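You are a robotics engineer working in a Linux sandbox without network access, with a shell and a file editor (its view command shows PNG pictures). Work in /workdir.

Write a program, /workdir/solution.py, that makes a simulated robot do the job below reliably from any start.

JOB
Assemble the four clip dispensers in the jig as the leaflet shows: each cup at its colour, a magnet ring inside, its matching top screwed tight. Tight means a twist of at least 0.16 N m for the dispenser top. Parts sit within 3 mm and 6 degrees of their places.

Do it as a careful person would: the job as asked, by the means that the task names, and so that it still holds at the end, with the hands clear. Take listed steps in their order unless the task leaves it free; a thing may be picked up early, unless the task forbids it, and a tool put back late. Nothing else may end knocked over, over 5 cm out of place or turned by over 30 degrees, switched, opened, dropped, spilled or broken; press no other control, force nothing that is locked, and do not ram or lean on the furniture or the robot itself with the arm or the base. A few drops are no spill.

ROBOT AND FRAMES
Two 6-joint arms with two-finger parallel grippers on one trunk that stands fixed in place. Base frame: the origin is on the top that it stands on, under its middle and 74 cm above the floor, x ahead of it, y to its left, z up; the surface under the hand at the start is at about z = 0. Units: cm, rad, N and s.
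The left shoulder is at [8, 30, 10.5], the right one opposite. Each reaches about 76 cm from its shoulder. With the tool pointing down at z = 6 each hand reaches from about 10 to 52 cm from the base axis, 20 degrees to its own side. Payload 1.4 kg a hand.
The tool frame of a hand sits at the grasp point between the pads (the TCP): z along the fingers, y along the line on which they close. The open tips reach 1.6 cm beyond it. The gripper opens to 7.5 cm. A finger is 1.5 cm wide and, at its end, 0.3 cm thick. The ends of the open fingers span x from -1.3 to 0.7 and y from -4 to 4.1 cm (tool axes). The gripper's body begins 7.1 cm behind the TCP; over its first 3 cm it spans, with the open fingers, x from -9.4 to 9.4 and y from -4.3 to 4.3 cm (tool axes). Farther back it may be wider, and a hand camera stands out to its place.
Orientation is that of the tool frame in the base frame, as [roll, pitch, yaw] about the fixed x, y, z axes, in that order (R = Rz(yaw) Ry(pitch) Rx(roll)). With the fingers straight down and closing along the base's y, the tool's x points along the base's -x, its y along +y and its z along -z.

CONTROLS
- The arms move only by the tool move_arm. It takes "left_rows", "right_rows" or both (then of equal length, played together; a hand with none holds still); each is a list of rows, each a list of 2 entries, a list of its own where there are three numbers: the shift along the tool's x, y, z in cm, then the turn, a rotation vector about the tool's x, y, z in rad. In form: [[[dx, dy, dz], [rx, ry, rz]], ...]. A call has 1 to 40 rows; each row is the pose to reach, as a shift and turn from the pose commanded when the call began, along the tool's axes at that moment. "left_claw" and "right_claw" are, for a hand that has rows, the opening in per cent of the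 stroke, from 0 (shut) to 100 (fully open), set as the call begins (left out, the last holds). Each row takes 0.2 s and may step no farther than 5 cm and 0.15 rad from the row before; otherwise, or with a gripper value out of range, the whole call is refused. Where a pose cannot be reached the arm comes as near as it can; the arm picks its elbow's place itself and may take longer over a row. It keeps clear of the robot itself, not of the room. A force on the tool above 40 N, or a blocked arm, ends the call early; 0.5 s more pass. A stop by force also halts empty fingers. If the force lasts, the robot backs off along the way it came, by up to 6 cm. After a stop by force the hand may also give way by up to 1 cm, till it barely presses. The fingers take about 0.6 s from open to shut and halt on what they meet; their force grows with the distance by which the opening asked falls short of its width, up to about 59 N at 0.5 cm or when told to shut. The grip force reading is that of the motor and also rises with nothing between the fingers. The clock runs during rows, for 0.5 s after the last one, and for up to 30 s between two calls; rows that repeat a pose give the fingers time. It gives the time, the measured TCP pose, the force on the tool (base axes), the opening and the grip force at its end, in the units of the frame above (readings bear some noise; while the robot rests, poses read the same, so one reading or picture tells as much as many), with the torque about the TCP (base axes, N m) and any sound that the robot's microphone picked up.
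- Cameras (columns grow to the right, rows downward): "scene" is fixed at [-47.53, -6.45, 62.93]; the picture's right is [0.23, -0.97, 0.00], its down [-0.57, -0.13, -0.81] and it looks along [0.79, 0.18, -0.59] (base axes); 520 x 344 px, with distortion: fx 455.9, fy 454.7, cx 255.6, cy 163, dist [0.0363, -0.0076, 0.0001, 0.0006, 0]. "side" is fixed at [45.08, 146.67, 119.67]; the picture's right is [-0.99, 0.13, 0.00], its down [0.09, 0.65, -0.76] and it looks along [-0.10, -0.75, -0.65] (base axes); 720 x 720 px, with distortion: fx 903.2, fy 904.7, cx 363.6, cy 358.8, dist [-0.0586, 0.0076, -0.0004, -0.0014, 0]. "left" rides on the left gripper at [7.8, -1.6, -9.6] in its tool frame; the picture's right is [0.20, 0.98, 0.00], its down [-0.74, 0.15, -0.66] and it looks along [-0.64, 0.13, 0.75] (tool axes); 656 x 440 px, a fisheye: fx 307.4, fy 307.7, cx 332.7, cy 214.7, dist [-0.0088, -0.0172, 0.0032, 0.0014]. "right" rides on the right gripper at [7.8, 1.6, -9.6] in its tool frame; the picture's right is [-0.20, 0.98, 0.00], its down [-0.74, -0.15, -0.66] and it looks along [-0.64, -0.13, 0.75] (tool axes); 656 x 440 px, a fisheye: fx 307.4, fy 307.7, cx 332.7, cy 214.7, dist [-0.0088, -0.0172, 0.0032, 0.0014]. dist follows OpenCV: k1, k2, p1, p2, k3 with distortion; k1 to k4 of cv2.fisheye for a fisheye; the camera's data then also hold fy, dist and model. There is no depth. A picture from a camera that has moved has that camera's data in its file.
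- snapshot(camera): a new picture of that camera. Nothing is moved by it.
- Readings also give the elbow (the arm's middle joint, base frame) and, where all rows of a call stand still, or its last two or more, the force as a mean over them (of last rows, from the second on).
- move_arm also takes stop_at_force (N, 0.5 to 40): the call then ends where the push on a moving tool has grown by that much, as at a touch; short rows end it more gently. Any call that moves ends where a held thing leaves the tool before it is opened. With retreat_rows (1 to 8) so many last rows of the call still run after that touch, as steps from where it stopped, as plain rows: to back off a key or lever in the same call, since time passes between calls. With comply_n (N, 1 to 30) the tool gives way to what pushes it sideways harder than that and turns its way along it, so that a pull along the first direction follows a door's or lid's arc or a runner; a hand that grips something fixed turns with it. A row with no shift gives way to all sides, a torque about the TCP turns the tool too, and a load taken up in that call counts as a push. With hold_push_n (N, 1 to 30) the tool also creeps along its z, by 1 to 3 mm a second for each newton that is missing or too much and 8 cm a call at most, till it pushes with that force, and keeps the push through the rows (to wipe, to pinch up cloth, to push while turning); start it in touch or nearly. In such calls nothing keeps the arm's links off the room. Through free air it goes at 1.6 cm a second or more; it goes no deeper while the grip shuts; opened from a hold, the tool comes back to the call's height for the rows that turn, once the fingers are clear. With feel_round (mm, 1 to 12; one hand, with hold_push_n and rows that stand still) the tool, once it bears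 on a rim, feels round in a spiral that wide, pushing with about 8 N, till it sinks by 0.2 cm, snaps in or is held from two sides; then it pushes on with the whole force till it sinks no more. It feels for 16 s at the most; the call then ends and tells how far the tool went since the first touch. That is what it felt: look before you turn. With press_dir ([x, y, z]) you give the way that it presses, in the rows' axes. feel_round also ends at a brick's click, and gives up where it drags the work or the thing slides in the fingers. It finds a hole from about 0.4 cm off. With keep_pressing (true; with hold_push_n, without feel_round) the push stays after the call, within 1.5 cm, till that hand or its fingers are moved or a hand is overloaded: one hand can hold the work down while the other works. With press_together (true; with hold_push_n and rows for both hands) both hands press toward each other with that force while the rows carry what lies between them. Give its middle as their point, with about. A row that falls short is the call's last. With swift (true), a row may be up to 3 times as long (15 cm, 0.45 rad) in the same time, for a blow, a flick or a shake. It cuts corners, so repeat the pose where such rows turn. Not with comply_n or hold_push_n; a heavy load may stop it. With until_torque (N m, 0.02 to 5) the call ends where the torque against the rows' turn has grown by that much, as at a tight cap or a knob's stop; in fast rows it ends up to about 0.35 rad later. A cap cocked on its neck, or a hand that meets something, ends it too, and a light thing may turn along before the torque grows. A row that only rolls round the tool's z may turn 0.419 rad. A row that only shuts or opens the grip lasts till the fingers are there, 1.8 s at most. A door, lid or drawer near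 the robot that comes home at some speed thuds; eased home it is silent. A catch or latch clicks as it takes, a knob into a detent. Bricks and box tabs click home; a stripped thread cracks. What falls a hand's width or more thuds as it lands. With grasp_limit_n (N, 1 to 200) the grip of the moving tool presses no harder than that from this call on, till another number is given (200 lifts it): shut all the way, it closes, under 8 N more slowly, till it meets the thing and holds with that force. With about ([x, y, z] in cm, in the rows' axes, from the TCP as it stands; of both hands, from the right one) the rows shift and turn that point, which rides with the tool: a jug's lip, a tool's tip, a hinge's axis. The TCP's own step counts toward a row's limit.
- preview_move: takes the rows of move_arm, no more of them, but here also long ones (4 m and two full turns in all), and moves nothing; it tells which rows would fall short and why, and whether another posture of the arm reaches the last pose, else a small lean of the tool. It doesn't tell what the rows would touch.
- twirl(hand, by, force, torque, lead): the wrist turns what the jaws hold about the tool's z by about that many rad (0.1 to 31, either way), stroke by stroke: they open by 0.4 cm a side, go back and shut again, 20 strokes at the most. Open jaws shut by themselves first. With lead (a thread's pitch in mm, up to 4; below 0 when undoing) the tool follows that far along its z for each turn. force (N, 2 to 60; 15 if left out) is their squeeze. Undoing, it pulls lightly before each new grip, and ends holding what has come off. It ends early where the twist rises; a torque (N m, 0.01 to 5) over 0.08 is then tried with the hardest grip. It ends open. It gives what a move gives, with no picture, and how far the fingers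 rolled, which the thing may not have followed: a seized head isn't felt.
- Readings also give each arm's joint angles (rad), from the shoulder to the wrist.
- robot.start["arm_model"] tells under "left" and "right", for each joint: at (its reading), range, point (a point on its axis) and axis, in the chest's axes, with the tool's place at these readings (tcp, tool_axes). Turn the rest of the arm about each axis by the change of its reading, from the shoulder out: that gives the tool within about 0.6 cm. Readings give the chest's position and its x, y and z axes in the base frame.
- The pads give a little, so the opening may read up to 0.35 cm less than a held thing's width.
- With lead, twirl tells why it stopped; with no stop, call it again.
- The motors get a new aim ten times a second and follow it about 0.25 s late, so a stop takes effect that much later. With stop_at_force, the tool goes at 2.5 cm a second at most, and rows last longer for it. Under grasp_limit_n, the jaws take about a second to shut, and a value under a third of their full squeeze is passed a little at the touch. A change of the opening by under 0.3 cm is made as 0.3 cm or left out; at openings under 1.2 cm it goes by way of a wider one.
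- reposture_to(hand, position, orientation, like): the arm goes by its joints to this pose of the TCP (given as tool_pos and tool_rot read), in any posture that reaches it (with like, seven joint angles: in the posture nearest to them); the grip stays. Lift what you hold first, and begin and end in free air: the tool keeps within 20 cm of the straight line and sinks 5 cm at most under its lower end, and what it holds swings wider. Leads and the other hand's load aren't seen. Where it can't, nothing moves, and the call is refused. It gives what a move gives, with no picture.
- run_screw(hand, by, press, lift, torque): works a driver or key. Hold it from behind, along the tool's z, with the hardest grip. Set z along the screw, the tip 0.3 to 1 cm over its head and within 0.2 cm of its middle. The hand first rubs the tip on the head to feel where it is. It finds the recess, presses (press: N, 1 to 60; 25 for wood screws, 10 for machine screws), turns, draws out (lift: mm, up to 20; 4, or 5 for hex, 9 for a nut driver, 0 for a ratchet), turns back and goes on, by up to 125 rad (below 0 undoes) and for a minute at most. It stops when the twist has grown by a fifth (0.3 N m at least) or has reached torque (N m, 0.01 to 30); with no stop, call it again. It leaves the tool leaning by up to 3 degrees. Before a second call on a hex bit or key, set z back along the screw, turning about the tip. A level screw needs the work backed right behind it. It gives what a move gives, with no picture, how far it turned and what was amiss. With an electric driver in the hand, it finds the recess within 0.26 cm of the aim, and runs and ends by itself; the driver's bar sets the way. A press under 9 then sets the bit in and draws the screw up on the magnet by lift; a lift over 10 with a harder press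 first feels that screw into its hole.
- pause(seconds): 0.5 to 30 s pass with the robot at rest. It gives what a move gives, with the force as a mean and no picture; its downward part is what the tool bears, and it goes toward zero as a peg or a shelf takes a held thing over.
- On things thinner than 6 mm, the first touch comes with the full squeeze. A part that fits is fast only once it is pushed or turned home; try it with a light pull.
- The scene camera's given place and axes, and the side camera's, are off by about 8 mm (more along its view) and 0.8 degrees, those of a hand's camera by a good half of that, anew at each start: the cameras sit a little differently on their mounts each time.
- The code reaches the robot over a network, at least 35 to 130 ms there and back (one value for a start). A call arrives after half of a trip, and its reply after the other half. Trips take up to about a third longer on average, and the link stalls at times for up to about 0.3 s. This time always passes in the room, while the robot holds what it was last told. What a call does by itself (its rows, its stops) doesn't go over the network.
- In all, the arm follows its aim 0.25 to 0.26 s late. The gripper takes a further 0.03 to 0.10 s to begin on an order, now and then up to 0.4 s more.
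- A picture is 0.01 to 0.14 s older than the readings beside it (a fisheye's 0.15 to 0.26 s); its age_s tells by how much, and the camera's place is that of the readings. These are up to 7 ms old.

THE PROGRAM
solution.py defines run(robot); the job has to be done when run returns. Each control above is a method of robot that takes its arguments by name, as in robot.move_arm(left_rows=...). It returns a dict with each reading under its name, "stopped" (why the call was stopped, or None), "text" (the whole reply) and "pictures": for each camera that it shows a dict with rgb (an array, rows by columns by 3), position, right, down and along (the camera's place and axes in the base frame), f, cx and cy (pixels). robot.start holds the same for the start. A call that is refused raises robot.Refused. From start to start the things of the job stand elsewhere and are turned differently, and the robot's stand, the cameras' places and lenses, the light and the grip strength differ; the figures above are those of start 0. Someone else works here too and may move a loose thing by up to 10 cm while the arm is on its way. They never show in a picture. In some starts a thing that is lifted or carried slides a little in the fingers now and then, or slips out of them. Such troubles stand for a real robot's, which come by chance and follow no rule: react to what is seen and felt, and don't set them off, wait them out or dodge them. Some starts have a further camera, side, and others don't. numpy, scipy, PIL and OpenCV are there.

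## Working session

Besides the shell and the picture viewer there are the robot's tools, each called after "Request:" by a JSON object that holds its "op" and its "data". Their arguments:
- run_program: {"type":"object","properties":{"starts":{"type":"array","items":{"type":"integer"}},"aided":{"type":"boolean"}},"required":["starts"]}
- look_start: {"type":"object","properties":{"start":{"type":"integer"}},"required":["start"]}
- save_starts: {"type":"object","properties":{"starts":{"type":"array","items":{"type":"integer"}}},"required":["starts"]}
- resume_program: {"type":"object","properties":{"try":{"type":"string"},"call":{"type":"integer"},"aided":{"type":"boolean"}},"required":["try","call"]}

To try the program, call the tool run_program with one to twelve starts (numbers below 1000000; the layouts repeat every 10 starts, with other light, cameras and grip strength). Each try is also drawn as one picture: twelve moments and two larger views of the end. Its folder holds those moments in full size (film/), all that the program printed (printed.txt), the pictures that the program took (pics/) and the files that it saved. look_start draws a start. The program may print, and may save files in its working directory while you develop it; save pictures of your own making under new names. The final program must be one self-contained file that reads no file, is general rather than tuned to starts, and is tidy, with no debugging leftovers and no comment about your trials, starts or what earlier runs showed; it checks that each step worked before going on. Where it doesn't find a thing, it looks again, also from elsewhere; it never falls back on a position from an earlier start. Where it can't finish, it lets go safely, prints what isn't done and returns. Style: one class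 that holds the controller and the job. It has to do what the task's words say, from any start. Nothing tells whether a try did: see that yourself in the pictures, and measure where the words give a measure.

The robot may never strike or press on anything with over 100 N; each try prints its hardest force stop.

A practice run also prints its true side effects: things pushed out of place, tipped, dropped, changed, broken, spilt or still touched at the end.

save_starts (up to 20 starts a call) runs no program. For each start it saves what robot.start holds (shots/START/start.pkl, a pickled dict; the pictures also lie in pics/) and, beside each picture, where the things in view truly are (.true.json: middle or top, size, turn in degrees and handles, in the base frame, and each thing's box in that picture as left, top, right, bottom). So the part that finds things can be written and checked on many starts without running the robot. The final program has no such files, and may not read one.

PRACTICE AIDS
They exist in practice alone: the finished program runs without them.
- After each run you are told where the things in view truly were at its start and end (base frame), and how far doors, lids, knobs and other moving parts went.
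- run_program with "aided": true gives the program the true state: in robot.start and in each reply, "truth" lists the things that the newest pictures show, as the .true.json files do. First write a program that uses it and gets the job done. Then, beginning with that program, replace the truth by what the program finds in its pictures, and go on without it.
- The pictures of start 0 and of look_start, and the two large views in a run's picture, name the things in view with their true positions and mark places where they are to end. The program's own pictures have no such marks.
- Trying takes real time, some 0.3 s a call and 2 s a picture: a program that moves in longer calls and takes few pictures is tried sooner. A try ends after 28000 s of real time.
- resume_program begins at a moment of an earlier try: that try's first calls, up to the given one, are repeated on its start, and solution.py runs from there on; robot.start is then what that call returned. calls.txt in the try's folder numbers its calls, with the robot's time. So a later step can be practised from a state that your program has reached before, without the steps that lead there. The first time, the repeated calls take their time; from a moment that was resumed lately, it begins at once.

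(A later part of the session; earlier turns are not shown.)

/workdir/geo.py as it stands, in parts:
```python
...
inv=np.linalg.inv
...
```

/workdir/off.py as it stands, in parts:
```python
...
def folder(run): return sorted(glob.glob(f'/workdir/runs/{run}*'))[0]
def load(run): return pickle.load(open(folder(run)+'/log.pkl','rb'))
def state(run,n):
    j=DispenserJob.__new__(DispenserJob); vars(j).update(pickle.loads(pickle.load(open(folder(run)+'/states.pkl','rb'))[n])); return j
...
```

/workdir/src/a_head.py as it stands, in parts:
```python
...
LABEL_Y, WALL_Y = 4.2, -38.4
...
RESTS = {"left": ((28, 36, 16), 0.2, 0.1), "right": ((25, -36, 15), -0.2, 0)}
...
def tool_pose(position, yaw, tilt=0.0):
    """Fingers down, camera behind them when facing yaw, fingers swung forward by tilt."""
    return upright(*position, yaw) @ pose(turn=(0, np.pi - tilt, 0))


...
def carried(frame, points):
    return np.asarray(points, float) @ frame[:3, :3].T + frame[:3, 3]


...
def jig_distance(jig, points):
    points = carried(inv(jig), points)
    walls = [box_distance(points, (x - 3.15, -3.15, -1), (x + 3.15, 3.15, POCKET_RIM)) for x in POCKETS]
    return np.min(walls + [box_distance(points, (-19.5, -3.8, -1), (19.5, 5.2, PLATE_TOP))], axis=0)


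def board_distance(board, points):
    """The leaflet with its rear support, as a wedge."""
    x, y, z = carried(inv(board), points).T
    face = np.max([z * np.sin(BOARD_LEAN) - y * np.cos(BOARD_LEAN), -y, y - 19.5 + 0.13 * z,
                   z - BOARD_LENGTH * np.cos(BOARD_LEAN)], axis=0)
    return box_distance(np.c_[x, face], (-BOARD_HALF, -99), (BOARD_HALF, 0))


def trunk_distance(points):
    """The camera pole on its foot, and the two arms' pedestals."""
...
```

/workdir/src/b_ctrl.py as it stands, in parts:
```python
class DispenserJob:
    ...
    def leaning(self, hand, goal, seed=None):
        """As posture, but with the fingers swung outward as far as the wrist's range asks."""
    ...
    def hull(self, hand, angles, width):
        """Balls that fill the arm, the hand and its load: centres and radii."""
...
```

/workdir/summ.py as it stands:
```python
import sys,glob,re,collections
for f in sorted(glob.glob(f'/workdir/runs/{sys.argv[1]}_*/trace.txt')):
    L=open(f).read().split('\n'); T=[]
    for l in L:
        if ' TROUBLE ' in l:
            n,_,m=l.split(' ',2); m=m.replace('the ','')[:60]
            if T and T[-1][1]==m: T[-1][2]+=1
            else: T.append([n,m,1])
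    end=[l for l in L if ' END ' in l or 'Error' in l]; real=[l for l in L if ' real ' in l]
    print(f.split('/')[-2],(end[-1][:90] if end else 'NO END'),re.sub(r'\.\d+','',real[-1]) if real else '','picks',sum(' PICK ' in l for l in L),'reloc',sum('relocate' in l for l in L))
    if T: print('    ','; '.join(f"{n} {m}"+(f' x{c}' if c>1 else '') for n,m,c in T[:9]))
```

Request:
{"op": "run_program", "data": {"starts": [140,141,142,143,144,145,146,147,148,149], "aided": true}}

```text
start 140: the program ran to its end; ended at 1974 s after 1045 calls; force stops 1, the hardest at 40 N; side effects: none; picture: runs/026_start140/film.png
truly, at the start (base frame, cm): dispenser cup middle [54.8, 43.9, 2.9], turned -146.0 degrees; magnet ring middle [33.9, 27.8, 0.5], turned -45.0 degrees; dispenser cup middle [57.8, 16.5, 2.9], turned -124.0 degrees; magnet ring middle [36.9, 21.8, 0.5], turned -67.0 degrees; dispenser cup middle [54.1, 28.0, 2.9], turned -101.0 degrees; magnet ring middle [32.5, 17.2, 0.5], turned -36.0 degrees; dispenser cup middle [51.4, 37.3, 2.9], turned -143.0 degrees; magnet ring middle [26.3, 11.0, 0.5], turned -23.0 degrees; dispenser top middle [9.4, -17.6, 1.0], turned -80.0 degrees; dispenser top middle [15.2, 11.4, 1.0], turned -75.0 degrees; dispenser top middle [13.4, -2.5, 1.0], turned -46.0 degrees; dispenser top middle [19.4, -7.2, 1.0], turned -23.0 degrees; leaflet middle [56.6, -8.9, 13.3], turned -136.0 degrees; postal box lid flap middle [55.8, 58.6, 0.2], turned to 0.0 degrees (shut 90.0, open 0.0); postal box left lid wing middle [69.4, 56.9, 0.2], turned to 0.0 degrees (shut 90.0, open 0.0); postal box lid middle [61.9, 64.7, 0.2], turned to 0.0 degrees (shut 90.0, open 0.0)
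truly, at the end (base frame, cm): dispenser cup middle [46.3, 19.4, 3.8], turned -135.0 degrees; magnet ring middle [33.7, 6.8, 6.8], turned 142.0 degrees; dispenser cup middle [31.0, 21.3, 2.9], turned -113.0 degrees; magnet ring middle [31.0, 21.3, 5.9], turned -96.0 degrees; dispenser cup middle [33.6, 6.8, 3.8], turned 135.0 degrees; magnet ring middle [46.4, 19.4, 6.8], turned -58.0 degrees; dispenser cup middle [27.2, 0.4, 3.8], turned 135.0 degrees; magnet ring middle [27.2, 0.4, 6.8], turned -15.0 degrees; dispenser top middle [9.4, -17.6, 1.0], turned -80.0 degrees; dispenser top middle [31.0, 21.3, 6.3], turned -1.0 degrees; dispenser top middle [33.6, 6.8, 7.2], turned 63.0 degrees; dispenser top middle [27.2, 0.4, 7.2], turned 83.0 degrees; leaflet middle [56.6, -8.9, 13.3], turned -136.0 degrees; postal box lid flap middle [55.8, 58.6, 0.2], turned to 0.0 degrees (shut 90.0, open 0.0)
truly, parts that move: postal box lid flap turns from 90 (shut) to 0 (open) degrees: 0 at the start, 0 to 0 on the way, 0 at the end; postal box left lid wing turns from 90 (shut) to 0 (open) degrees: 0 at the start, 0 to 0 on the way, 0 at the end; postal box lid turns from 90 (shut) to 0 (open) degrees: 0 at the start, 0 to 0 on the way, 0 at the end; postal box right lid wing turns from 90 (shut) to 0 (open) degrees: 0 at the start, 0 to 0 on the way, 0 at the end; postal box left back ear turns from 90 (shut) to 0 (open) degrees: 0 at the start, 0 to 0 on the way, 0 at the end
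    umr_maximum(a, axis, None, out, keepdims),
    ~~~~~~~~~~~^^^^^^^^^^^^^^^^^^^^^^^^^^^^^^
ValueError: zero-size array to reduction operation maximum which has no identity

start 141: the program ran to its end; ended at 1272 s after 642 calls; force stops 0; side effects: none; picture: runs/026_start141/film.png
truly, at the start (base frame, cm): dispenser cup middle [45.2, 40.4, 2.9], turned -113.0 degrees; magnet ring middle [25.8, 29.9, 0.5], turned -57.0 degrees; dispenser cup middle [54.6, 15.8, 2.9], turned -147.0 degrees; magnet ring middle [31.5, 21.4, 0.5], turned -76.0 degrees; dispenser cup middle [64.3, 37.3, 2.9], turned -154.0 degrees; magnet ring middle [28.5, 16.1, 0.5], turned -60.0 degrees; dispenser cup middle [51.7, 28.4, 2.9], turned -124.0 degrees; magnet ring middle [19.4, 3.0, 0.5], turned -23.0 degrees; dispenser top middle [25.3, -17.3, 1.0], turned -12.0 degrees; dispenser top middle [12.4, 0.4, 1.0], turned -32.0 degrees; dispenser top middle [18.8, -5.9, 1.0], turned -69.0 degrees; dispenser top middle [8.1, -9.8, 1.0], turned -39.0 degrees; postal box lid flap middle [55.8, 58.6, 0.2], turned to 0.0 degrees (shut 90.0, open 0.0); leaflet middle [58.0, -4.2, 13.3], turned -139.0 degrees; postal box left lid wing middle [69.4, 56.9, 0.2], turned to 0.0 degrees (shut 90.0, open 0.0); postal box lid middle [61.9, 64.7, 0.2], turned to 0.0 degrees (shut 90.0, open 0.0)
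truly, at the end (base frame, cm): dispenser cup middle [46.3, 19.5, 3.8], turned -135.0 degrees; magnet ring middle [33.6, 6.6, 6.8], turned -87.0 degrees; dispenser cup middle [29.4, 24.7, 2.3], turned 46.0 degrees; magnet ring middle [31.5, 21.4, 0.5], turned -76.0 degrees; dispenser cup middle [33.6, 6.6, 3.8], turned 135.0 degrees; magnet ring middle [46.3, 19.5, 6.8], turned 146.0 degrees; dispenser cup middle [21.2, 7.4, 2.3], turned -92.0 degrees; magnet ring middle [19.4, 3.0, 0.5], turned -23.0 degrees; dispenser top middle [46.3, 19.5, 7.2], turned 103.0 degrees; dispenser top middle [12.4, 0.4, 1.0], turned -32.0 degrees; dispenser top middle [33.6, 6.6, 7.2], turned -71.0 degrees; dispenser top middle [8.1, -9.8, 1.0], turned -39.0 degrees; postal box lid flap middle [55.8, 58.6, 0.2], turned to 0.0 degrees (shut 90.0, open 0.0); green lead middle [-17.1, -33.6, 0.2]
truly, parts that move: postal box lid flap turns from 90 (shut) to 0 (open) degrees: 0 at the start, 0 to 0 on the way, 0 at the end; postal box left lid wing turns from 90 (shut) to 0 (open) degrees: 0 at the start, 0 to 0 on the way, 0 at the end; postal box lid turns from 90 (shut) to 0 (open) degrees: 0 at the start, 0 to 0 on the way, 0 at the end; postal box right lid wing turns from 90 (shut) to 0 (open) degrees: 0 at the start, 0 to 0 on the way, 0 at the end; postal box left back ear turns from 90 (shut) to 0 (open) degrees: 0 at the start, 0 to 0 on the way, 0 at the end; postal box right back ear turns from 90 (shut) to 0 (open) degrees: 0 at the start, 0 to 0 on the way, 0 at the end
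All four dispensers are assembled.

start 142: the program ran to its end; ended at 300 s after 261 calls; force stops 0; side effects: none; picture: runs/026_start142/film.png
truly, at the start (base frame, cm): dispenser cup middle [54.5, 43.5, 2.9], turned -119.0 degrees; magnet ring middle [41.6, 29.3, 0.5], turned -16.0 degrees; dispenser cup middle [54.3, 27.9, 2.9], turned -153.0 degrees; magnet ring middle [33.7, 20.4, 0.5], turned -46.0 degrees; dispenser cup middle [64.4, 27.0, 2.9], turned -149.0 degrees; magnet ring middle [26.2, 16.5, 0.5], turned -32.0 degrees; dispenser cup middle [34.4, 32.7, 2.9], turned -138.0 degrees; magnet ring middle [18.9, 6.9, 0.5], turned -69.0 degrees; dispenser top middle [24.9, -21.7, 1.0], turned -33.0 degrees; dispenser top middle [9.9, 8.8, 1.0], turned -72.0 degrees; dispenser top middle [18.3, -14.1, 1.0], turned -64.0 degrees; dispenser top middle [14.6, -2.7, 1.0], turned -42.0 degrees; leaflet middle [52.7, -0.2, 13.3], turned -128.0 degrees; postal box lid flap middle [55.8, 58.6, 0.2], turned to 0.0 degrees (shut 90.0, open 0.0); postal box left lid wing middle [69.4, 56.9, 0.2], turned to 0.0 degrees (shut 90.0, open 0.0); postal box lid middle [61.9, 64.7, 0.2], turned to 0.0 degrees (shut 90.0, open 0.0)
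truly, at the end (base frame, cm): dispenser cup middle [54.5, 43.5, 2.9], turned -119.0 degrees; magnet ring middle [41.6, 29.3, 0.5], turned -16.0 degrees; dispenser cup middle [54.3, 27.9, 2.9], turned -153.0 degrees; magnet ring middle [33.7, 20.4, 0.5], turned -46.0 degrees; dispenser cup middle [64.4, 27.0, 2.9], turned -149.0 degrees; magnet ring middle [26.2, 16.5, 0.5], turned -32.0 degrees; dispenser cup middle [34.4, 32.7, 2.9], turned -138.0 degrees; magnet ring middle [18.9, 6.9, 0.5], turned -69.0 degrees; dispenser top middle [24.9, -21.7, 1.0], turned -33.0 degrees; dispenser top middle [9.9, 8.8, 1.0], turned -72.0 degrees; dispenser top middle [18.3, -14.1, 1.0], turned -64.0 degrees; dispenser top middle [14.6, -2.7, 1.0], turned -42.0 degrees; leaflet middle [52.7, -0.2, 13.3], turned -128.0 degrees; postal box lid flap middle [55.8, 58.6, 0.2], turned to 0.0 degrees (shut 90.0, open 0.0)
truly, parts that move: postal box lid flap turns from 90 (shut) to 0 (open) degrees: 0 at the start, 0 to 0 on the way, 0 at the end; postal box left lid wing turns from 90 (shut) to 0 (open) degrees: 0 at the start, 0 to 0 on the way, 0 at the end; postal box lid turns from 90 (shut) to 0 (open) degrees: 0 at the start, 0 to 0 on the way, 0 at the end
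All four dispensers are assembled.

start 143: the program ran to its end; ended at 1767 s after 949 calls; force stops 1, the hardest at 42 N; side effects: none; picture: runs/026_start143/film.png
truly, at the start (base frame, cm): dispenser cup middle [57.1, 43.9, 2.9], turned -147.0 degrees; magnet ring middle [23.4, 24.2, 0.5], turned -9.0 degrees; dispenser cup middle [55.1, 29.5, 2.9], turned -155.0 degrees; magnet ring middle [32.1, 20.1, 0.5], turned -46.0 degrees; dispenser cup middle [70.8, 22.8, 2.9], turned -121.0 degrees; magnet ring middle [35.5, 24.3, 0.5], turned -55.0 degrees; dispenser cup middle [37.9, 40.1, 2.9], turned -98.0 degrees; magnet ring middle [17.9, 2.3, 0.5], turned -52.0 degrees; dispenser top middle [26.5, -18.8, 1.0], turned -8.0 degrees; dispenser top middle [6.6, 9.3, 1.0], turned -64.0 degrees; dispenser top middle [17.0, -12.4, 1.0], turned -70.0 degrees; dispenser top middle [9.7, -17.1, 1.0], turned -54.0 degrees; leaflet middle [53.7, -2.9, 13.3], turned -154.0 degrees; postal box lid flap middle [55.8, 58.6, 0.2], turned to 0.0 degrees (shut 90.0, open 0.0); postal box left lid wing middle [69.4, 56.9, 0.2], turned to 0.0 degrees (shut 90.0, open 0.0); postal box lid middle [61.9, 64.7, 0.2], turned to 0.0 degrees (shut 90.0, open 0.0)
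truly, at the end (base frame, cm): dispenser cup middle [38.8, 30.2, 2.3], turned 58.0 degrees; magnet ring middle [39.9, 13.0, 6.8], turned -49.0 degrees; dispenser cup middle [39.9, 13.0, 3.8], turned 135.0 degrees; magnet ring middle [28.4, 13.2, 5.9], turned 8.0 degrees; dispenser cup middle [28.4, 13.2, 2.9], turned -110.0 degrees; magnet ring middle [27.2, 0.4, 6.8], turned -110.0 degrees; dispenser cup middle [27.3, 0.4, 3.8], turned -134.0 degrees; magnet ring middle [33.6, 16.8, 0.5], turned 121.0 degrees; dispenser top middle [26.5, -18.8, 1.0], turned -8.0 degrees; dispenser top middle [6.6, 9.3, 1.0], turned -64.0 degrees; dispenser top middle [28.4, 13.2, 6.3], turned 7.0 degrees; dispenser top middle [7.2, -13.0, 1.0], turned -93.0 degrees; green lead middle [-17.1, -33.6, 0.2]; green barrel plug middle [-25.1, -22.1, 0.6], turned 45.0 degrees; green flat plug middle [-28.5, -25.5, 0.5], turned 45.0 degrees; leaflet middle [53.6, -2.8, 13.3], turned -154.0 degrees
truly, parts that move: postal box lid flap turns from 90 (shut) to 0 (open) degrees: 0 at the start, 0 to 0 on the way, 0 at the end; postal box left lid wing turns from 90 (shut) to 0 (open) degrees: 0 at the start, 0 to 0 on the way, 0 at the end; postal box lid turns from 90 (shut) to 0 (open) degrees: 0 at the start, 0 to 0 on the way, 0 at the end; postal box right lid wing turns from 90 (shut) to 0 (open) degrees: 0 at the start, 0 to 0 on the way, 0 at the end; postal box left back ear turns from 90 (shut) to 0 (open) degrees: 0 at the start, 0 to 0 on the way, 0 at the end
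    umr_maximum(a, axis, None, out, keepdims),
    ~~~~~~~~~~~^^^^^^^^^^^^^^^^^^^^^^^^^^^^^^
ValueError: zero-size array to reduction operation maximum which has no identity

start 144: the program ran to its end; ended at 1478 s after 686 calls; force stops 0; side effects: none; picture: runs/026_start144/film.png
truly, at the start (base frame, cm): dispenser cup middle [46.1, 43.6, 2.9], turned -113.0 degrees; magnet ring middle [42.2, 30.4, 0.5], turned -35.0 degrees; dispenser cup middle [58.7, 19.9, 2.9], turned -152.0 degrees; magnet ring middle [35.9, 26.2, 0.5], turned -16.0 degrees; dispenser cup middle [53.9, 27.7, 2.9], turned -130.0 degrees; magnet ring middle [30.2, 18.5, 0.5], turned -31.0 degrees; dispenser cup middle [48.9, 33.8, 2.9], turned -117.0 degrees; magnet ring middle [23.7, 10.2, 0.5], turned -13.0 degrees; dispenser top middle [16.8, -21.4, 1.0], turned -32.0 degrees; dispenser top middle [10.5, 1.9, 1.0], turned -56.0 degrees; dispenser top middle [33.0, -10.8, 1.0], turned -53.0 degrees; dispenser top middle [17.1, -2.5, 1.0], turned -77.0 degrees; leaflet middle [63.8, 1.6, 13.3], turned -137.0 degrees; postal box lid flap middle [55.8, 58.6, 0.2], turned to 0.0 degrees (shut 90.0, open 0.0); postal box left lid wing middle [69.4, 56.9, 0.2], turned to 0.0 degrees (shut 90.0, open 0.0); postal box lid middle [61.9, 64.7, 0.2], turned to 0.0 degrees (shut 90.0, open 0.0)
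truly, at the end (base frame, cm): dispenser cup middle [46.3, 19.4, 3.8], turned -135.0 degrees; magnet ring middle [38.8, 22.0, 0.5], turned -158.0 degrees; dispenser cup middle [40.0, 13.1, 3.8], turned -136.0 degrees; magnet ring middle [46.3, 19.4, 6.8], turned -56.0 degrees; dispenser cup middle [22.5, 18.4, 2.9], turned 56.0 degrees; magnet ring middle [39.9, 13.1, 6.8], turned -52.0 degrees; dispenser cup middle [19.8, -7.5, 2.3], turned 12.0 degrees; magnet ring middle [33.8, 18.2, 0.5], turned 96.0 degrees; dispenser top middle [46.3, 19.4, 7.2], turned 64.0 degrees; dispenser top middle [40.0, 13.1, 7.2], turned 35.0 degrees; dispenser top middle [33.0, -10.8, 1.0], turned -53.0 degrees; dispenser top middle [17.1, -2.5, 1.0], turned -77.0 degrees; postal box lid flap middle [55.8, 58.6, 0.2], turned to 0.0 degrees (shut 90.0, open 0.0); green lead middle [-17.1, -33.6, 0.2]
truly, parts that move: postal box lid flap turns from 90 (shut) to 0 (open) degrees: 0 at the start, 0 to 0 on the way, 0 at the end; postal box left lid wing turns from 90 (shut) to 0 (open) degrees: 0 at the start, 0 to 0 on the way, 0 at the end; postal box lid turns from 90 (shut) to 0 (open) degrees: 0 at the start, 0 to 0 on the way, 0 at the end; postal box right lid wing turns from 90 (shut) to 0 (open) degrees: 0 at the start, 0 to 0 on the way, 0 at the end
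All four dispensers are assembled.

start 145: the program ran to its end; ended at 1068 s after 596 calls; force stops 0; side effects: none; picture: runs/026_start145/film.png
truly, at the start (base frame, cm): dispenser cup middle [56.4, 41.5, 2.9], turned -175.0 degrees; magnet ring middle [42.7, 30.2, 0.5], turned -19.0 degrees; dispenser cup middle [61.6, 25.2, 2.9], turned -133.0 degrees; magnet ring middle [28.8, 20.3, 0.5], turned -70.0 degrees; dispenser cup middle [53.2, 26.8, 2.9], turned -155.0 degrees; magnet ring middle [34.9, 24.5, 0.5], turned -66.0 degrees; dispenser cup middle [49.2, 33.2, 2.9], turned -133.0 degrees; magnet ring middle [26.5, 11.0, 0.5], turned -16.0 degrees; dispenser top middle [27.7, -18.3, 1.0], turned -40.0 degrees; dispenser top middle [12.4, 8.4, 1.0], turned -56.0 degrees; dispenser top middle [22.1, -7.6, 1.0], turned -20.0 degrees; dispenser top middle [10.4, -6.3, 1.0], turned -58.0 degrees; leaflet middle [53.1, -3.4, 13.3], turned -131.0 degrees; postal box lid flap middle [55.8, 58.6, 0.2], turned to 0.0 degrees (shut 90.0, open 0.0); postal box left lid wing middle [69.4, 56.9, 0.2], turned to 0.0 degrees (shut 90.0, open 0.0); postal box lid middle [61.9, 64.7, 0.2], turned to 0.0 degrees (shut 90.0, open 0.0)
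truly, at the end (base frame, cm): dispenser cup middle [46.3, 19.4, 3.8], turned 135.0 degrees; magnet ring middle [33.6, 6.8, 6.8], turned -85.0 degrees; dispenser cup middle [40.0, 13.1, 3.8], turned -136.0 degrees; magnet ring middle [46.3, 19.4, 6.8], turned -90.0 degrees; dispenser cup middle [33.6, 6.8, 3.8], turned 135.0 degrees; magnet ring middle [27.1, 0.4, 6.8], turned -139.0 degrees; dispenser cup middle [27.2, 0.4, 3.8], turned 135.0 degrees; magnet ring middle [40.0, 13.0, 6.8], turned 86.0 degrees; dispenser top middle [46.3, 19.4, 7.2], turned 72.0 degrees; dispenser top middle [40.0, 13.1, 7.2], turned 4.0 degrees; dispenser top middle [33.6, 6.8, 7.2], turned 82.0 degrees; dispenser top middle [18.3, 7.0, 2.4], turned 174.0 degrees; leaflet middle [53.1, -3.4, 13.3], turned -131.0 degrees; postal box lid flap middle [55.8, 58.6, 0.2], turned to 0.0 degrees (shut 90.0, open 0.0)
truly, parts that move: postal box lid flap turns from 90 (shut) to 0 (open) degrees: 0 at the start, 0 to 0 on the way, 0 at the end; postal box left lid wing turns from 90 (shut) to 0 (open) degrees: 0 at the start, 0 to 0 on the way, 0 at the end; postal box lid turns from 90 (shut) to 0 (open) degrees: 0 at the start, 0 to 0 on the way, 0 at the end; postal box right lid wing turns from 90 (shut) to 0 (open) degrees: 0 at the start, 0 to 0 on the way, 0 at the end; postal box left back ear turns from 90 (shut) to 0 (open) degrees: 0 at the start, 0 to 0 on the way, 0 at the end
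    umr_maximum(a, axis, None, out, keepdims),
    ~~~~~~~~~~~^^^^^^^^^^^^^^^^^^^^^^^^^^^^^^
ValueError: zero-size array to reduction operation maximum which has no identity

start 146: the program ran to its end; ended at 1915 s after 890 calls; force stops 0; side effects: disp ring broken; picture: runs/026_start146/film.png
truly, at the start (base frame, cm): dispenser cup middle [57.5, 40.1, 2.9], turned -176.0 degrees; magnet ring middle [38.2, 25.1, 0.5], turned -13.0 degrees; dispenser cup middle [54.8, 28.1, 2.9], turned -170.0 degrees; magnet ring middle [31.1, 16.9, 0.5], turned -45.0 degrees; dispenser cup middle [65.3, 32.5, 2.9], turned -132.0 degrees; magnet ring middle [29.0, 22.8, 0.5], turned -59.0 degrees; dispenser cup middle [39.3, 35.0, 2.9], turned -117.0 degrees; magnet ring middle [20.3, 8.3, 0.5], turned -11.0 degrees; dispenser top middle [20.4, -25.8, 1.0], turned -77.0 degrees; dispenser top middle [15.6, 2.4, 1.0], turned -13.0 degrees; dispenser top middle [29.2, -9.0, 1.0], turned -60.0 degrees; dispenser top middle [6.5, 9.5, 1.0], turned -34.0 degrees; leaflet middle [60.9, 2.2, 13.3], turned -149.0 degrees; postal box lid flap middle [55.8, 58.6, 0.2], turned to 0.0 degrees (shut 90.0, open 0.0); postal box left lid wing middle [69.4, 56.9, 0.2], turned to 0.0 degrees (shut 90.0, open 0.0); postal box lid middle [61.9, 64.7, 0.2], turned to 0.0 degrees (shut 90.0, open 0.0)
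truly, at the end (base frame, cm): dispenser cup middle [46.3, 19.4, 3.8], turned -135.0 degrees; magnet ring middle [40.0, 13.1, 6.8], turned -92.0 degrees; dispenser cup middle [40.0, 13.1, 3.8], turned 135.0 degrees; magnet ring middle [46.3, 19.5, 6.8], turned -60.0 degrees; dispenser cup middle [33.6, 6.8, 3.8], turned 135.0 degrees; magnet ring middle [33.6, 6.8, 6.8], turned -90.0 degrees; dispenser cup middle [27.3, 0.3, 3.8], turned -45.0 degrees; magnet ring middle [438.8, 396.2, -6074.0], turned 120.0 degrees; dispenser top middle [46.3, 19.4, 7.2], turned -83.0 degrees; dispenser top middle [40.0, 13.1, 7.2], turned 128.0 degrees; dispenser top middle [33.6, 6.8, 7.2], turned -11.0 degrees; dispenser top middle [6.5, 9.5, 1.0], turned -34.0 degrees; postal box lid flap middle [55.8, 58.6, 0.2], turned to 0.0 degrees (shut 90.0, open 0.0); green lead middle [-17.1, -33.6, 0.2]
truly, parts that move: postal box lid flap turns from 90 (shut) to 0 (open) degrees: 0 at the start, 0 to 0 on the way, 0 at the end; postal box left lid wing turns from 90 (shut) to 0 (open) degrees: 0 at the start, 0 to 0 on the way, 0 at the end; postal box lid turns from 90 (shut) to 0 (open) degrees: 0 at the start, 0 to 0 on the way, 0 at the end; postal box right lid wing turns from 90 (shut) to 0 (open) degrees: 0 at the start, 0 to 0 on the way, 0 at the end; postal box left back ear turns from 90 (shut) to 0 (open) degrees: 0 at the start, 0 to 0 on the way, 0 at the end
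All four dispensers are assembled.

start 147: the program ran to its end; ended at 1801 s after 883 calls; force stops 1, the hardest at 40 N; side effects: none; picture: runs/026_start147/film.png
truly, at the start (base frame, cm): dispenser cup middle [41.1, 41.1, 2.9], turned 179.0 degrees; magnet ring middle [34.4, 26.5, 0.5], turned -51.0 degrees; dispenser cup middle [54.1, 27.1, 2.9], turned -164.0 degrees; magnet ring middle [34.9, 19.6, 0.5], turned -54.0 degrees; dispenser cup middle [65.4, 34.3, 2.9], turned -99.0 degrees; magnet ring middle [26.9, 15.3, 0.5], turned -23.0 degrees; dispenser cup middle [45.5, 32.7, 2.9], turned -166.0 degrees; magnet ring middle [17.7, 19.3, 0.5], turned -64.0 degrees; dispenser top middle [15.8, -17.8, 1.0], turned -21.0 degrees; dispenser top middle [13.3, 2.8, 1.0], turned -16.0 degrees; dispenser top middle [30.2, -8.8, 1.0], turned -62.0 degrees; dispenser top middle [9.1, -10.3, 1.0], turned -41.0 degrees; leaflet middle [55.9, -5.7, 13.3], turned -140.0 degrees; postal box lid flap middle [55.8, 58.6, 0.2], turned to 0.0 degrees (shut 90.0, open 0.0); postal box left lid wing middle [69.4, 56.9, 0.2], turned to 0.0 degrees (shut 90.0, open 0.0); postal box lid middle [61.9, 64.7, 0.2], turned to 0.0 degrees (shut 90.0, open 0.0)
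truly, at the end (base frame, cm): dispenser cup middle [46.3, 19.4, 3.8], turned 134.0 degrees; magnet ring middle [30.8, 20.3, 5.9], turned -157.0 degrees; dispenser cup middle [30.8, 20.3, 2.9], turned 148.0 degrees; magnet ring middle [27.2, 0.4, 6.8], turned -90.0 degrees; dispenser cup middle [33.6, 6.7, 3.8], turned -135.0 degrees; magnet ring middle [46.3, 19.5, 6.8], turned -33.0 degrees; dispenser cup middle [27.2, 0.3, 3.8], turned -45.0 degrees; magnet ring middle [33.6, 6.8, 6.8], turned -118.0 degrees; dispenser top middle [36.6, 21.2, 1.0], turned 13.0 degrees; dispenser top middle [30.8, 20.3, 6.3], turned 58.0 degrees; dispenser top middle [30.2, -8.8, 1.0], turned -62.0 degrees; dispenser top middle [27.2, 0.3, 7.2], turned 49.0 degrees; leaflet middle [55.9, -5.7, 13.3], turned -140.0 degrees; green lead middle [-17.1, -33.6, 0.2]
truly, parts that move: postal box lid flap turns from 90 (shut) to 0 (open) degrees: 0 at the start, 0 to 0 on the way, 0 at the end; postal box left lid wing turns from 90 (shut) to 0 (open) degrees: 0 at the start, 0 to 0 on the way, 0 at the end; postal box lid turns from 90 (shut) to 0 (open) degrees: 0 at the start, 0 to 0 on the way, 0 at the end; postal box right lid wing turns from 90 (shut) to 0 (open) degrees: 0 at the start, 0 to 0 on the way, 0 at the end; postal box left back ear turns from 90 (shut) to 0 (open) degrees: 0 at the start, 0 to 0 on the way, 0 at the end
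    umr_maximum(a, axis, None, out, keepdims),
    ~~~~~~~~~~~^^^^^^^^^^^^^^^^^^^^^^^^^^^^^^
ValueError: zero-size array to reduction operation maximum which has no identity

start 148: the program ran to its end; ended at 1552 s after 569 calls; force stops 0; side effects: none; picture: runs/026_start148/film.png
truly, at the start (base frame, cm): dispenser cup middle [47.6, 46.6, 2.9], turned -141.0 degrees; magnet ring middle [43.5, 28.1, 0.5], turned -46.0 degrees; dispenser cup middle [56.9, 27.4, 2.9], turned -166.0 degrees; magnet ring middle [30.9, 16.5, 0.5], turned -40.0 degrees; dispenser cup middle [65.1, 36.9, 2.9], turned -159.0 degrees; magnet ring middle [25.9, 12.8, 0.5], turned -56.0 degrees; dispenser cup middle [41.4, 34.9, 2.9], turned -106.0 degrees; magnet ring middle [17.9, 14.1, 0.5], turned -14.0 degrees; dispenser top middle [10.1, -17.7, 1.0], turned -55.0 degrees; dispenser top middle [7.5, 9.6, 1.0], turned -40.0 degrees; dispenser top middle [16.7, 0.8, 1.0], turned -25.0 degrees; dispenser top middle [7.8, -6.8, 1.0], turned -42.0 degrees; postal box lid flap middle [55.8, 58.6, 0.2], turned to 0.0 degrees (shut 90.0, open 0.0); leaflet middle [56.1, -3.6, 13.3], turned -122.0 degrees; postal box left lid wing middle [69.4, 56.9, 0.2], turned to 0.0 degrees (shut 90.0, open 0.0); postal box lid middle [61.9, 64.7, 0.2], turned to 0.0 degrees (shut 90.0, open 0.0)
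truly, at the end (base frame, cm): dispenser cup middle [34.5, 27.1, 2.3], turned -36.0 degrees; magnet ring middle [43.5, 28.1, 0.5], turned -46.0 degrees; dispenser cup middle [42.8, 0.1, 2.3], turned -96.0 degrees; magnet ring middle [33.6, 6.7, 6.8], turned -57.0 degrees; dispenser cup middle [33.6, 6.7, 3.8], turned 135.0 degrees; magnet ring middle [28.3, 11.0, 0.5], turned -59.0 degrees; dispenser cup middle [27.2, 0.3, 3.8], turned -135.0 degrees; magnet ring middle [27.2, 0.3, 6.8], turned -13.0 degrees; dispenser top middle [10.1, -17.7, 1.0], turned -55.0 degrees; dispenser top middle [7.2, 9.7, 1.0], turned -39.0 degrees; dispenser top middle [23.7, 15.7, 2.4], turned -36.0 degrees; dispenser top middle [27.2, 0.3, 7.2], turned -56.0 degrees; leaflet middle [56.1, -3.6, 13.3], turned -122.0 degrees; postal box lid flap middle [55.8, 58.6, 0.2], turned to 0.0 degrees (shut 90.0, open 0.0)
truly, parts that move: postal box lid flap turns from 90 (shut) to 0 (open) degrees: 0 at the start, 0 to 0 on the way, 0 at the end; postal box left lid wing turns from 90 (shut) to 0 (open) degrees: 0 at the start, 0 to 0 on the way, 0 at the end; postal box lid turns from 90 (shut) to 0 (open) degrees: 0 at the start, 0 to 0 on the way, 0 at the end; postal box right lid wing turns from 90 (shut) to 0 (open) degrees: 0 at the start, 0 to 0 on the way, 0 at the end; postal box back wall turns from 90 (shut) to 0 (open) degrees: -0 at the start, -0 to -0 on the way, -0 at the end; postal box left back ear turns from 90 (shut) to 0 (open) degrees: 0 at the start, 0 to 0 on the way, 0 at the end
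^^^^^^^
  File "solution.py", line 621, in slid_to_fit
    here, there = on_level(view.picture, camera, [pixel, pixel + shifts[scores.argmax()]], middle[2])
                                                                        ~~~~~~~~~~~~~^^
ValueError: attempt to get argmax of an empty sequence

start 149: the program ran to its end; ended at 1179 s after 542 calls; force stops 0; side effects: none; picture: runs/026_start149/film.png
truly, at the start (base frame, cm): dispenser cup middle [42.6, 40.8, 2.9], turned 178.0 degrees; magnet ring middle [41.4, 24.5, 0.5], turned -24.0 degrees; dispenser cup middle [56.3, 24.0, 2.9], turned -120.0 degrees; magnet ring middle [24.5, 21.6, 0.5], turned -34.0 degrees; dispenser cup middle [62.8, 36.4, 2.9], turned -150.0 degrees; magnet ring middle [24.0, 13.7, 0.5], turned -68.0 degrees; dispenser cup middle [49.2, 32.0, 2.9], turned -144.0 degrees; magnet ring middle [19.4, 6.6, 0.5], turned -66.0 degrees; dispenser top middle [17.8, -22.4, 1.0], turned -25.0 degrees; dispenser top middle [13.9, 15.5, 1.0], turned -38.0 degrees; dispenser top middle [22.0, -8.5, 1.0], turned -52.0 degrees; dispenser top middle [10.6, -6.3, 1.0], turned -47.0 degrees; leaflet middle [52.7, -0.5, 13.3], turned -136.0 degrees; postal box lid flap middle [55.8, 58.6, 0.2], turned to 0.0 degrees (shut 90.0, open 0.0); postal box left lid wing middle [69.4, 56.9, 0.2], turned to 0.0 degrees (shut 90.0, open 0.0); postal box lid middle [61.9, 64.7, 0.2], turned to 0.0 degrees (shut 90.0, open 0.0)
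truly, at the end (base frame, cm): dispenser cup middle [46.3, 19.4, 3.8], turned 135.0 degrees; magnet ring middle [43.2, 26.5, 0.5], turned -22.0 degrees; dispenser cup middle [40.0, 13.1, 3.8], turned -135.0 degrees; magnet ring middle [41.3, 24.0, 0.5], turned 120.0 degrees; dispenser cup middle [33.6, 6.7, 3.8], turned -135.0 degrees; magnet ring middle [40.0, 13.1, 6.8], turned -69.0 degrees; dispenser cup middle [27.2, 0.3, 3.8], turned 44.0 degrees; magnet ring middle [46.4, 19.4, 6.8], turned -50.0 degrees; dispenser top middle [17.8, -22.4, 1.0], turned -25.0 degrees; dispenser top middle [13.9, 15.5, 1.0], turned -38.0 degrees; dispenser top middle [22.0, -8.5, 1.0], turned -52.0 degrees; dispenser top middle [10.6, -6.3, 1.0], turned -47.0 degrees; leaflet middle [52.7, -0.5, 13.3], turned -136.0 degrees; postal box lid flap middle [55.8, 58.6, 0.2], turned to 0.0 degrees (shut 90.0, open 0.0); postal box left lid wing middle [69.4, 56.9, 0.2], turned to 0.0 degrees (shut 90.0, open 0.0); green lead middle [-17.1, -33.6, 0.2]
truly, parts that move: postal box lid flap turns from 90 (shut) to 0 (open) degrees: 0 at the start, 0 to 0 on the way, 0 at the end; postal box left lid wing turns from 90 (shut) to 0 (open) degrees: 0 at the start, 0 to 0 on the way, 0 at the end; postal box lid turns from 90 (shut) to 0 (open) degrees: 0 at the start, 0 to 0 on the way, 0 at the end; postal box right lid wing turns from 90 (shut) to 0 (open) degrees: 0 at the start, 0 to 0 on the way, 0 at the end; postal box left back ear turns from 90 (shut) to 0 (open) degrees: 0 at the start, 0 to 0 on the way, 0 at the end
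    umr_maximum(a, axis, None, out, keepdims),
    ~~~~~~~~~~~^^^^^^^^^^^^^^^^^^^^^^^^^^^^^^
ValueError: zero-size array to reduction operation maximum which has no identity
```

```bash
cd /workdir && python3 summ.py 026 | cut -c1-520; python3 drops.py 026 | awk '{printf "%s; ", $0} END {print ""}' | cut -c1-5000
```

```text
026_start140 ValueError: zero-size array to reduction operation maximum which has no identity 1045 real 2547 cpu 350 sim 1973 picks 38 reloc 6
     37 test drop; 53 left arm was stopped: stopped in row 17 (left hand): held th; 113 test drop; 163 cup is no longer where it was; 192 left hand does not line up; 262 left arm has no free way; 283 test drop; 318 cup is no longer where it was; 346 left hand does not line up x2
026_start141 642 END [] 642 real 1879 cpu 368 sim 1272 picks 55 reloc 5
     39 test drop x2; 146 no cup can be reached x2; 190 left hand does not line up; 218 right hand does not line up; 225 right arm was stopped: out of reach x35; 447 test drop x2; 497 ring is not between fingers; 504 something is in way of ring; 561 test drop x2
026_start142 261 END [] 261 real 581 cpu 140 sim 300 picks 80 reloc 1
     18 right arm does not reach x81
026_start143 ValueError: zero-size array to reduction operation maximum which has no identity 949 real 2588 cpu 458 sim 1766 picks 41 reloc 10
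     36 test drop x3; 173 cup is not between fingers; 244 left hand does not line up x2; 290 cup is not between fingers; 324 test drop; 347 cup is not between fingers x2; 387 left hand does not line up; 393 right arm has no free way x2; 414 cup is not between fingers
026_start144 686 END [] 686 real 2309 cpu 567 sim 1477 picks 27 reloc 11
     37 test drop x2; 189 right arm was stopped: out of reach; 230 left arm has no free way; 262 cup is no longer where it was; 297 test drop; 394 cup has slid in fingers; 420 no cup can be reached x20; 495 test drop x3; 617 top is not between fingers
026_start145 ValueError: zero-size array to reduction operation maximum which has no identity 596 real 1400 cpu 141 sim 1068 picks 30 reloc 3
     34 test drop; 78 left arm was stopped: stopped in row 10 (left hand): held th; 138 test drop x9; 583 left arm has no free way; 590 something is in way of top
026_start146 890 END [] 890 real 2377 cpu 373 sim 1914 picks 50 reloc 3
     36 test drop x2; 119 something is in way of cup; 197 test drop; 204 cup is no longer where it was; 209 something is in way of cup; 311 cup is no longer where it was; 336 left arm has no free way; 358 test drop x4; 504 ring is no longer where it was x2
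026_start147 ValueError: zero-size array to reduction operation maximum which has no identity 883 real 2623 cpu 448 sim 1800 picks 41 reloc 20
     38 test drop x3; 169 fingers missed cup x2; 229 right arm has no free way; 231 cup is no longer where it was; 265 test drop; 293 fingers missed cup; 300 left arm has no free way; 309 cup is no longer where it was; 315 right arm has no free way
026_start148 ValueError: attempt to get argmax of an empty sequence 568 real 2607 cpu 840 sim 1551 picks 22 reloc 13
     33 test drop x2; 143 cup is no longer where it was; 172 left hand does not line up; 177 left arm has no free way; 184 cup is no longer where it was x2; 192 no cup can be reached x35; 310 test drop x4
026_start149 ValueError: zero-size array to reduction operation maximum which has no identity 542 real 1841 cpu 324 sim 1178 picks 30 reloc 15
     34 test drop; 41 left arm was stopped: out of reach; 87 test drop x2; 189 cup is not between fingers; 196 cup is no longer where it was; 199 left arm has no free way; 267 cup is not between fingers; 270 left arm has no free way; 275 something is in way of cup
144 294 cup at -21,-1.9,4.9 -> -24,-0.3 z2.3 t92 LOST 21; 145 31 cup at -1,-1.7,4.7 -> -0,-1.4 z5.0 t0  1; 148 92 cup at 5,0.2,6.3 -> -3,-11.2 z2.3 t92 LOST 40; 147 147 cup at -5,0.9,4.9 -> -5,-0.0 z4.4 t24  4; 147 92 cup at 4,1.6,4.8 -> 3,1.6 z5.0 t0  ; 143 92 cup at 4,1.6,4.1 -> 4,1.5 z5.0 t0  ; 145 135 cup at 12,2.0,4.0 -> 12,2.0 z5.0 t0  ; 140 280 cup at -4,2.6,4.8 -> -4,2.5 z5.0 t0  4; 143 33 cup at -13,2.9,4.0 -> -13,2.7 z5.0 t0  ; 145 200 cup at 3,3.3,4.0 -> 4,7.6 z3.3 t14  ; 149 338 cup at -13,3.3,4.1 -> -10,10.9 z2.8 t92  2; 144 91 cup at -5,3.4,3.9 -> -5,11.4 z2.3 t92  3; 141 36 cup at -13,3.6,4.0 -> -13,9.2 z2.3 t92  ; 149 31 cup at 11,3.7,3.9 -> 12,5.2 z4.5 t23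  1; 143 153 cup at 15,3.9,4.7 -> 14,13.2 z2.3 t92  4; 149 157 cup at -5,4.0,6.7 -> -3,9.0 z2.8 t92  9; 146 109 cup at 16,4.4,4.8 -> 13,15.5 z2.3 t92  1; 140 110 cup at 15,4.5,4.5 -> 17,11.8 z2.3 t92  3; 146 33 cup at -9,4.9,4.8 -> -17,16.7 z2.3 t92  ; 147 262 cup at -13,4.9,4.0 -> -12,10.2 z2.3 t92  6; 141 97 cup at 3,5.6,4.0 -> 4,15.1 z2.8 t92 LOST 39; 144 34 cup at -15,5.7,4.8 -> -14,14.8 z2.3 t92  ; 149 84 cup at -13,5.7,3.9 -> -11,10.1 z2.8 t90  ; 148 30 cup at 10,6.4,3.9 -> 10,13.9 z2.3 t92  ; 147 35 cup at -13,6.5,4.0 -> -13,13.4 z2.3 t92  ; 143 321 cup at 17,6.8,4.8 -> 13,9.8 z2.9 t77 LOST 12; 140 418 cup at 16,7.5,4.8 -> 13,11.2 z2.9 t0  ; 140 34 cup at -3,8.2,4.8 -> -4,16.4 z2.3 t92  1; 146 355 cup at -6,8.3,4.2 -> -6,8.2 z2.9 t0  ; 146 194 cup at -7,9.2,4.4 -> -7,18.9 z2.3 t92  4; 141 485 ring at -5,0.9,8.8 -> -4,0.6 z7.1 t13  2; 143 525 ring at -5,1.0,8.9 -> -5,1.0 z7.2 t0  ; 140 559 ring at -5,1.1,8.8 -> -5,1.0 z7.2 t180  ; 149 420 ring at 13,1.3,8.8 -> 12,7.1 z1.2 t147  ; 146 476 ring at -5,2.1,8.9 -> 557,-11.1 z-6074.0 t90 LOST 14; 145 339 ring at -5,3.5,8.9 -> -5,7.1 z0.5 t180  ; 147 404 ring at 11,3.5,9.1 -> 10,9.9 z0.5 t0  ; 143 569 ring at -13,3.7,8.9 -> -13,8.0 z0.5 t180  ; 144 492 ring at 11,3.7,8.9 -> 10,7.1 z0.5 t180  ; 141 444 ring at 11,3.7,8.9 -> 11,8.4 z0.5 t180  ; 143 480 ring at 3,5.5,8.9 -> 3,7.1 z0.5 t180  ; 144 528 ring at 3,5.6,8.9 -> 4,8.0 z0.5 t180  ; 145 261 ring at 10,5.6,9.0 -> 10,12.0 z0.5 t0  ; 140 456 ring at 10,5.7,9.0 -> 10,8.2 z1.2 t149  ; 145 303 ring at 3,5.7,8.9 -> 3,10.8 z0.5 t180  ; 147 513 ring at -5,6.5,8.9 -> -5,5.9 z1.1 t27  4; 148 307 ring at -5,6.8,8.7 -> -5,6.8 z0.5 t0  ; 145 379 ring at -12,6.8,8.8 -> -12,6.9 z0.5 t180  ; 146 435 ring at 2,6.9,8.9 -> 2,6.9 z0.5 t0  ; 149 474 ring at 2,7.0,8.8 -> 3,7.1 z0.5 t0  3; 140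 595 ring at -12,8.1,8.8 -> -12,8.1 z0.5 t0  ; 147 455 ring at 2,8.2,8.9 -> 2,7.8 z0.5 t0  ; 146 397 ring at 8,8.5,8.9 -> 8,8.4 z0.5 t0  ; 147 604 ring at -12,8.6,9.1 -> -12,8.7 z0.5 t0  ; 140 496 ring at 1,9.2,8.8 -> 1,9.3 z0.5 t0  ; 148 347 ring at -12,9.5,8.9 -> -12,9.6 z0.5 t0  ; 147 646 top at 5,-0.0,10.1 -> 4,-0.1 z7.2 t0  11; 141 558 top at -10,0.1,10.9 -> -10,0.1 z2.8 t27  ; 140 632 top at 4,0.1,10.5 -> 4,0.1 z7.2 t0 LOST 17; 145 527 top at 14,0.2,9.6 -> 14,0.1 z7.2 t0  2; 143 615 top at -5,0.3,10.0 -> -4,0.1 z7.2 t0 LOST 19; 143 931 top at -17,0.4,10.9 -> -37,4.7 z1.0 t180  1; 140 966 top at -13,2.2,9.3 -> -12,12.9 z1.0 t0  2; 148 385 top at -6,2.2,10.8 -> -20,18.2 z2.2 t134  ; 148 527 top at -5,3.6,9.3 -> -4,8.6 z1.6 t161  ; 146 754 top at 11,3.6,9.4 -> 8,12.7 z1.0 t180  1; 145 458 top at -13,5.3,9.3 -> -13,15.7 z1.0 t180  ; 146 685 top at 4,6.4,10.8 -> 4,21.7 z1.0 t180  ; 145 418 top at -12,6.7,9.4 -> -12,12.1 z1.0 t0  ; 141 617 top at 9,6.8,9.5 -> 11,12.4 z1.0 t0  ; 144 661 top at 14,6.9,10.9 -> 14,7.7 z1.4 t11  ; 144 565 top at 2,7.0,9.3 -> 2,7.9 z1.5 t15  1; 147 875 top at 9,7.5,9.3 -> 8,8.1 z1.0 t0  ; 140 929 top at -6,8.5,10.7 -> -8,7.6 z1.0 t0  ; 146 865 top at 11,9.8,10.9 -> 11,9.5 z1.0 t0  ; 
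```

```bash
cd /workdir && head -40 runs/026_start142/trace.txt | cut -c1-220; cat tr.sh
```

```text
2 travel left [31. 19. 17.] 9 short -9.43 zmax 17.00
4 travel left [40. 26. 14.] 8 short -11.38 zmax 16.97
6 mount [ 7.47 -1.82 -8.94]
6 travel left [21.  7. 15.] 15 short -9.36 zmax 14.80
8 travel left [42. 33. 16.] 18 short -9.98 zmax 15.91
10 jig [36.56 10.11] 44.54 [269, 246, 273, 0] board [44.68  6.65] -129.73 51.82
10   new cup red [54.52 43.6 ] -29.37 z -0.01 lean 0.01 93 0.92 []
10   new cup blue [54.23 27.93] 27.93 z -0.01 lean 0.01 76 0.94 []
10   new cup yellow [34.35 32.94] 41.74 z 0.00 lean 0.00 82 0.93 []
10   new ring black [33.59 20.67] 0.00 z -0.00 lean 0.00 55 0.98 []
10   new ring black [41.59 29.5 ] -0.00 z -0.00 lean 0.01 53 0.98 []
10   new ring black [26.09 16.78] -0.00 z 0.00 lean 0.00 42 0.91 []
10   new ring black [18.74  7.33] 0.00 z 0.00 lean 0.00 50 0.89 []
10   new top yellow [14.24 -2.3 ] -0.00 z -0.01 lean 0.01 65 0.96 []
10   new cup green [63.52 26.44] 28.22 z -0.00 lean 0.01 36 0.57 []
10 travel left [28. 36. 16.] 10 short -6.48 zmax 16.05
11 travel right [ 25. -36.  15.] 18 short -0.20 zmax 19.30
12 travel right [ 24. -24.  15.] 11 short -0.20 zmax 15.07
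14 travel right [ 15. -12.  16.] 14 short -2.76 zmax 16.00
16 travel right [20. -2. 16.] 13 short -8.34 zmax 16.00
18 mount [ 8.23  1.96 -9.59]
18 relocate 124 1.00 [-0.74  0.69 -0.11  0.95  0.05 -0.67] [70, 71, 124, 139, 178, 231, 231, 231]
18   new cup yellow [13.48 -2.45] 4.72 z 0.00 lean 0.01 28 0.61 [([34.0, 33.0], np.float64(0.93))]
18   new top red [ 24.39 -21.3 ] -0.00 z -0.00 lean 0.00 66 0.99 []
18   new top blue [9.62 9.25] -0.00 z 0.00 lean 0.00 37 1.00 []
18   new top green [ 17.87 -13.66] 0.00 z 0.00 lean 0.00 61 0.91 []
18 MARK
18 t 39.60
18    TRUTH 
18 PICK left cup yellow [34.35 32.94] yaw 41.74 tilt 6.88 room 3.05 cost 0.26
18 TROUBLE the right arm does not reach
21   look 121/1.00 tb38/1.00 rb54/0.96 tg58/0.87 [ 0.05  0.59 -0.11 -0.76 -0.27 -0.01]
21   new cup yellow [13.48 -2.47] 5.77 z -0.00 lean 0.01 28 0.61 [([34.0, 33.0], np.float64(0.93))]
21 MARK
21 t 44.90
21    TRUTH 
21 PICK left cup yellow [34.35 32.94] yaw -48.26 tilt 6.88 room 3.05 cost 0.52
21 TROUBLE the right arm does not reach
24   look 121/1.00 rb53/0.95 tb37/0.97 tg56/0.84 [-0.02  0.05 -0.02 -0.16 -0.09 -0.04]
24   new cup yellow [13.48 -2.47] 11.81 z 0.00 lean 0.01 29 0.63 [([34.0, 33.0], np.float64(0.93))]
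#!/bin/bash
# usage: tr.sh run from to  -> trace lines in call range
awk -v a=$2 -v b=$3 '$1>=a && $1<=b' runs/$1*/trace.txt | grep -v "MARK\| t [0-9]" | uniq | cut -c1-${4:-200}
```

```bash
cd /workdir && cat > t70.py <<'E'
from off import *
def gaps(j,h,a,w=7.5):
    P,R=j.hull(h,a,w)
    G={'table':P[:,2]+1.0*(R==0),'trunk':trunk_distance(P)-1,'jig':jig_distance(j.jig.pose,P),'wall':carried(inv(j.jig.pose),P)[:,1]-WALL_Y,'board':board_distance(j.board,P)-.5}
    return {k:(round(float((g-R).min()),1),int(np.argmin(g-R))-len(R)) for k,g in G.items()}
if __name__=='__main__':
  for s in range(140,150):
    run=f'026_start{s}'; n=min(pickle.load(open(folder(run)+'/states.pkl','rb'))); j=state(run,n); h=j.right
    out=[]
    for rest in (RESTS['right'],((22,-36,15),-0.2,0),((22,-34,15),0.3,0),((20,-34,15),0.6,0)):
        a=j.leaning(h,tool_pose(*rest)); g=gaps(j,h,a) if a is not None else None
        out.append(g and (g['wall'],g['trunk'],g['board'][0]))
    print(s,out)
E
python3 t70.py
```

```text
140 [((0.6, -6), (9.5, -7), 10.6), ((2.6, -6), (8.7, -7), 13.0), ((6.3, -6), (7.3, -71), 10.4), ((9.2, -6), (4.4, -71), 12.2)]
141 [((0.4, -6), (9.8, -7), 14.7), ((2.5, -6), (8.9, -7), 16.9), ((6.0, -6), (7.3, -71), 14.4), ((9.4, -6), (4.4, -71), 15.7)]
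142 [((-1.3, -6), (9.1, -7), 14.1), ((0.7, -6), (8.2, -7), 16.0), ((4.5, -6), (7.3, -71), 13.1), ((7.3, -6), (4.4, -71), 13.5)]
143 [((1.7, -6), (9.8, -7), 14.1), ((3.7, -6), (8.9, -7), 14.9), ((7.3, -6), (7.3, -71), 11.2), ((10.1, -6), (4.4, -71), 12.5)]
144 [((0.5, -6), (9.2, -7), 22.2), ((2.5, -6), (8.2, -7), 24.5), ((6.2, -6), (7.3, -71), 21.1), ((9.1, -6), (4.4, -71), 22.0)]
145 [((-0.3, -6), (9.1, -7), 11.8), ((1.7, -6), (8.1, -7), 13.8), ((5.3, -6), (7.3, -71), 11.6), ((8.1, -6), (4.4, -71), 12.1)]
146 [((-0.2, -6), (9.1, -7), 21.0), ((1.9, -6), (8.2, -7), 22.6), ((5.5, -6), (7.3, -71), 20.3), ((8.3, -6), (4.4, -71), 20.6)]
147 [((-0.0, -6), (9.3, -7), 11.1), ((2.0, -6), (8.4, -7), 13.4), ((5.6, -6), (7.3, -71), 10.8), ((8.4, -6), (4.4, -71), 11.8)]
148 [((1.8, -6), (9.5, -7), 14.3), ((3.7, -6), (8.4, -7), 16.8), ((7.8, -6), (7.3, -71), 14.3), ((10.8, -6), (4.4, -71), 16.1)]
149 [((1.7, -6), (9.0, -7), 13.6), ((3.7, -6), (7.9, -7), 15.5), ((7.4, -6), (7.3, -71), 12.2), ((10.8, -6), (4.4, -71), 13.2)]
```

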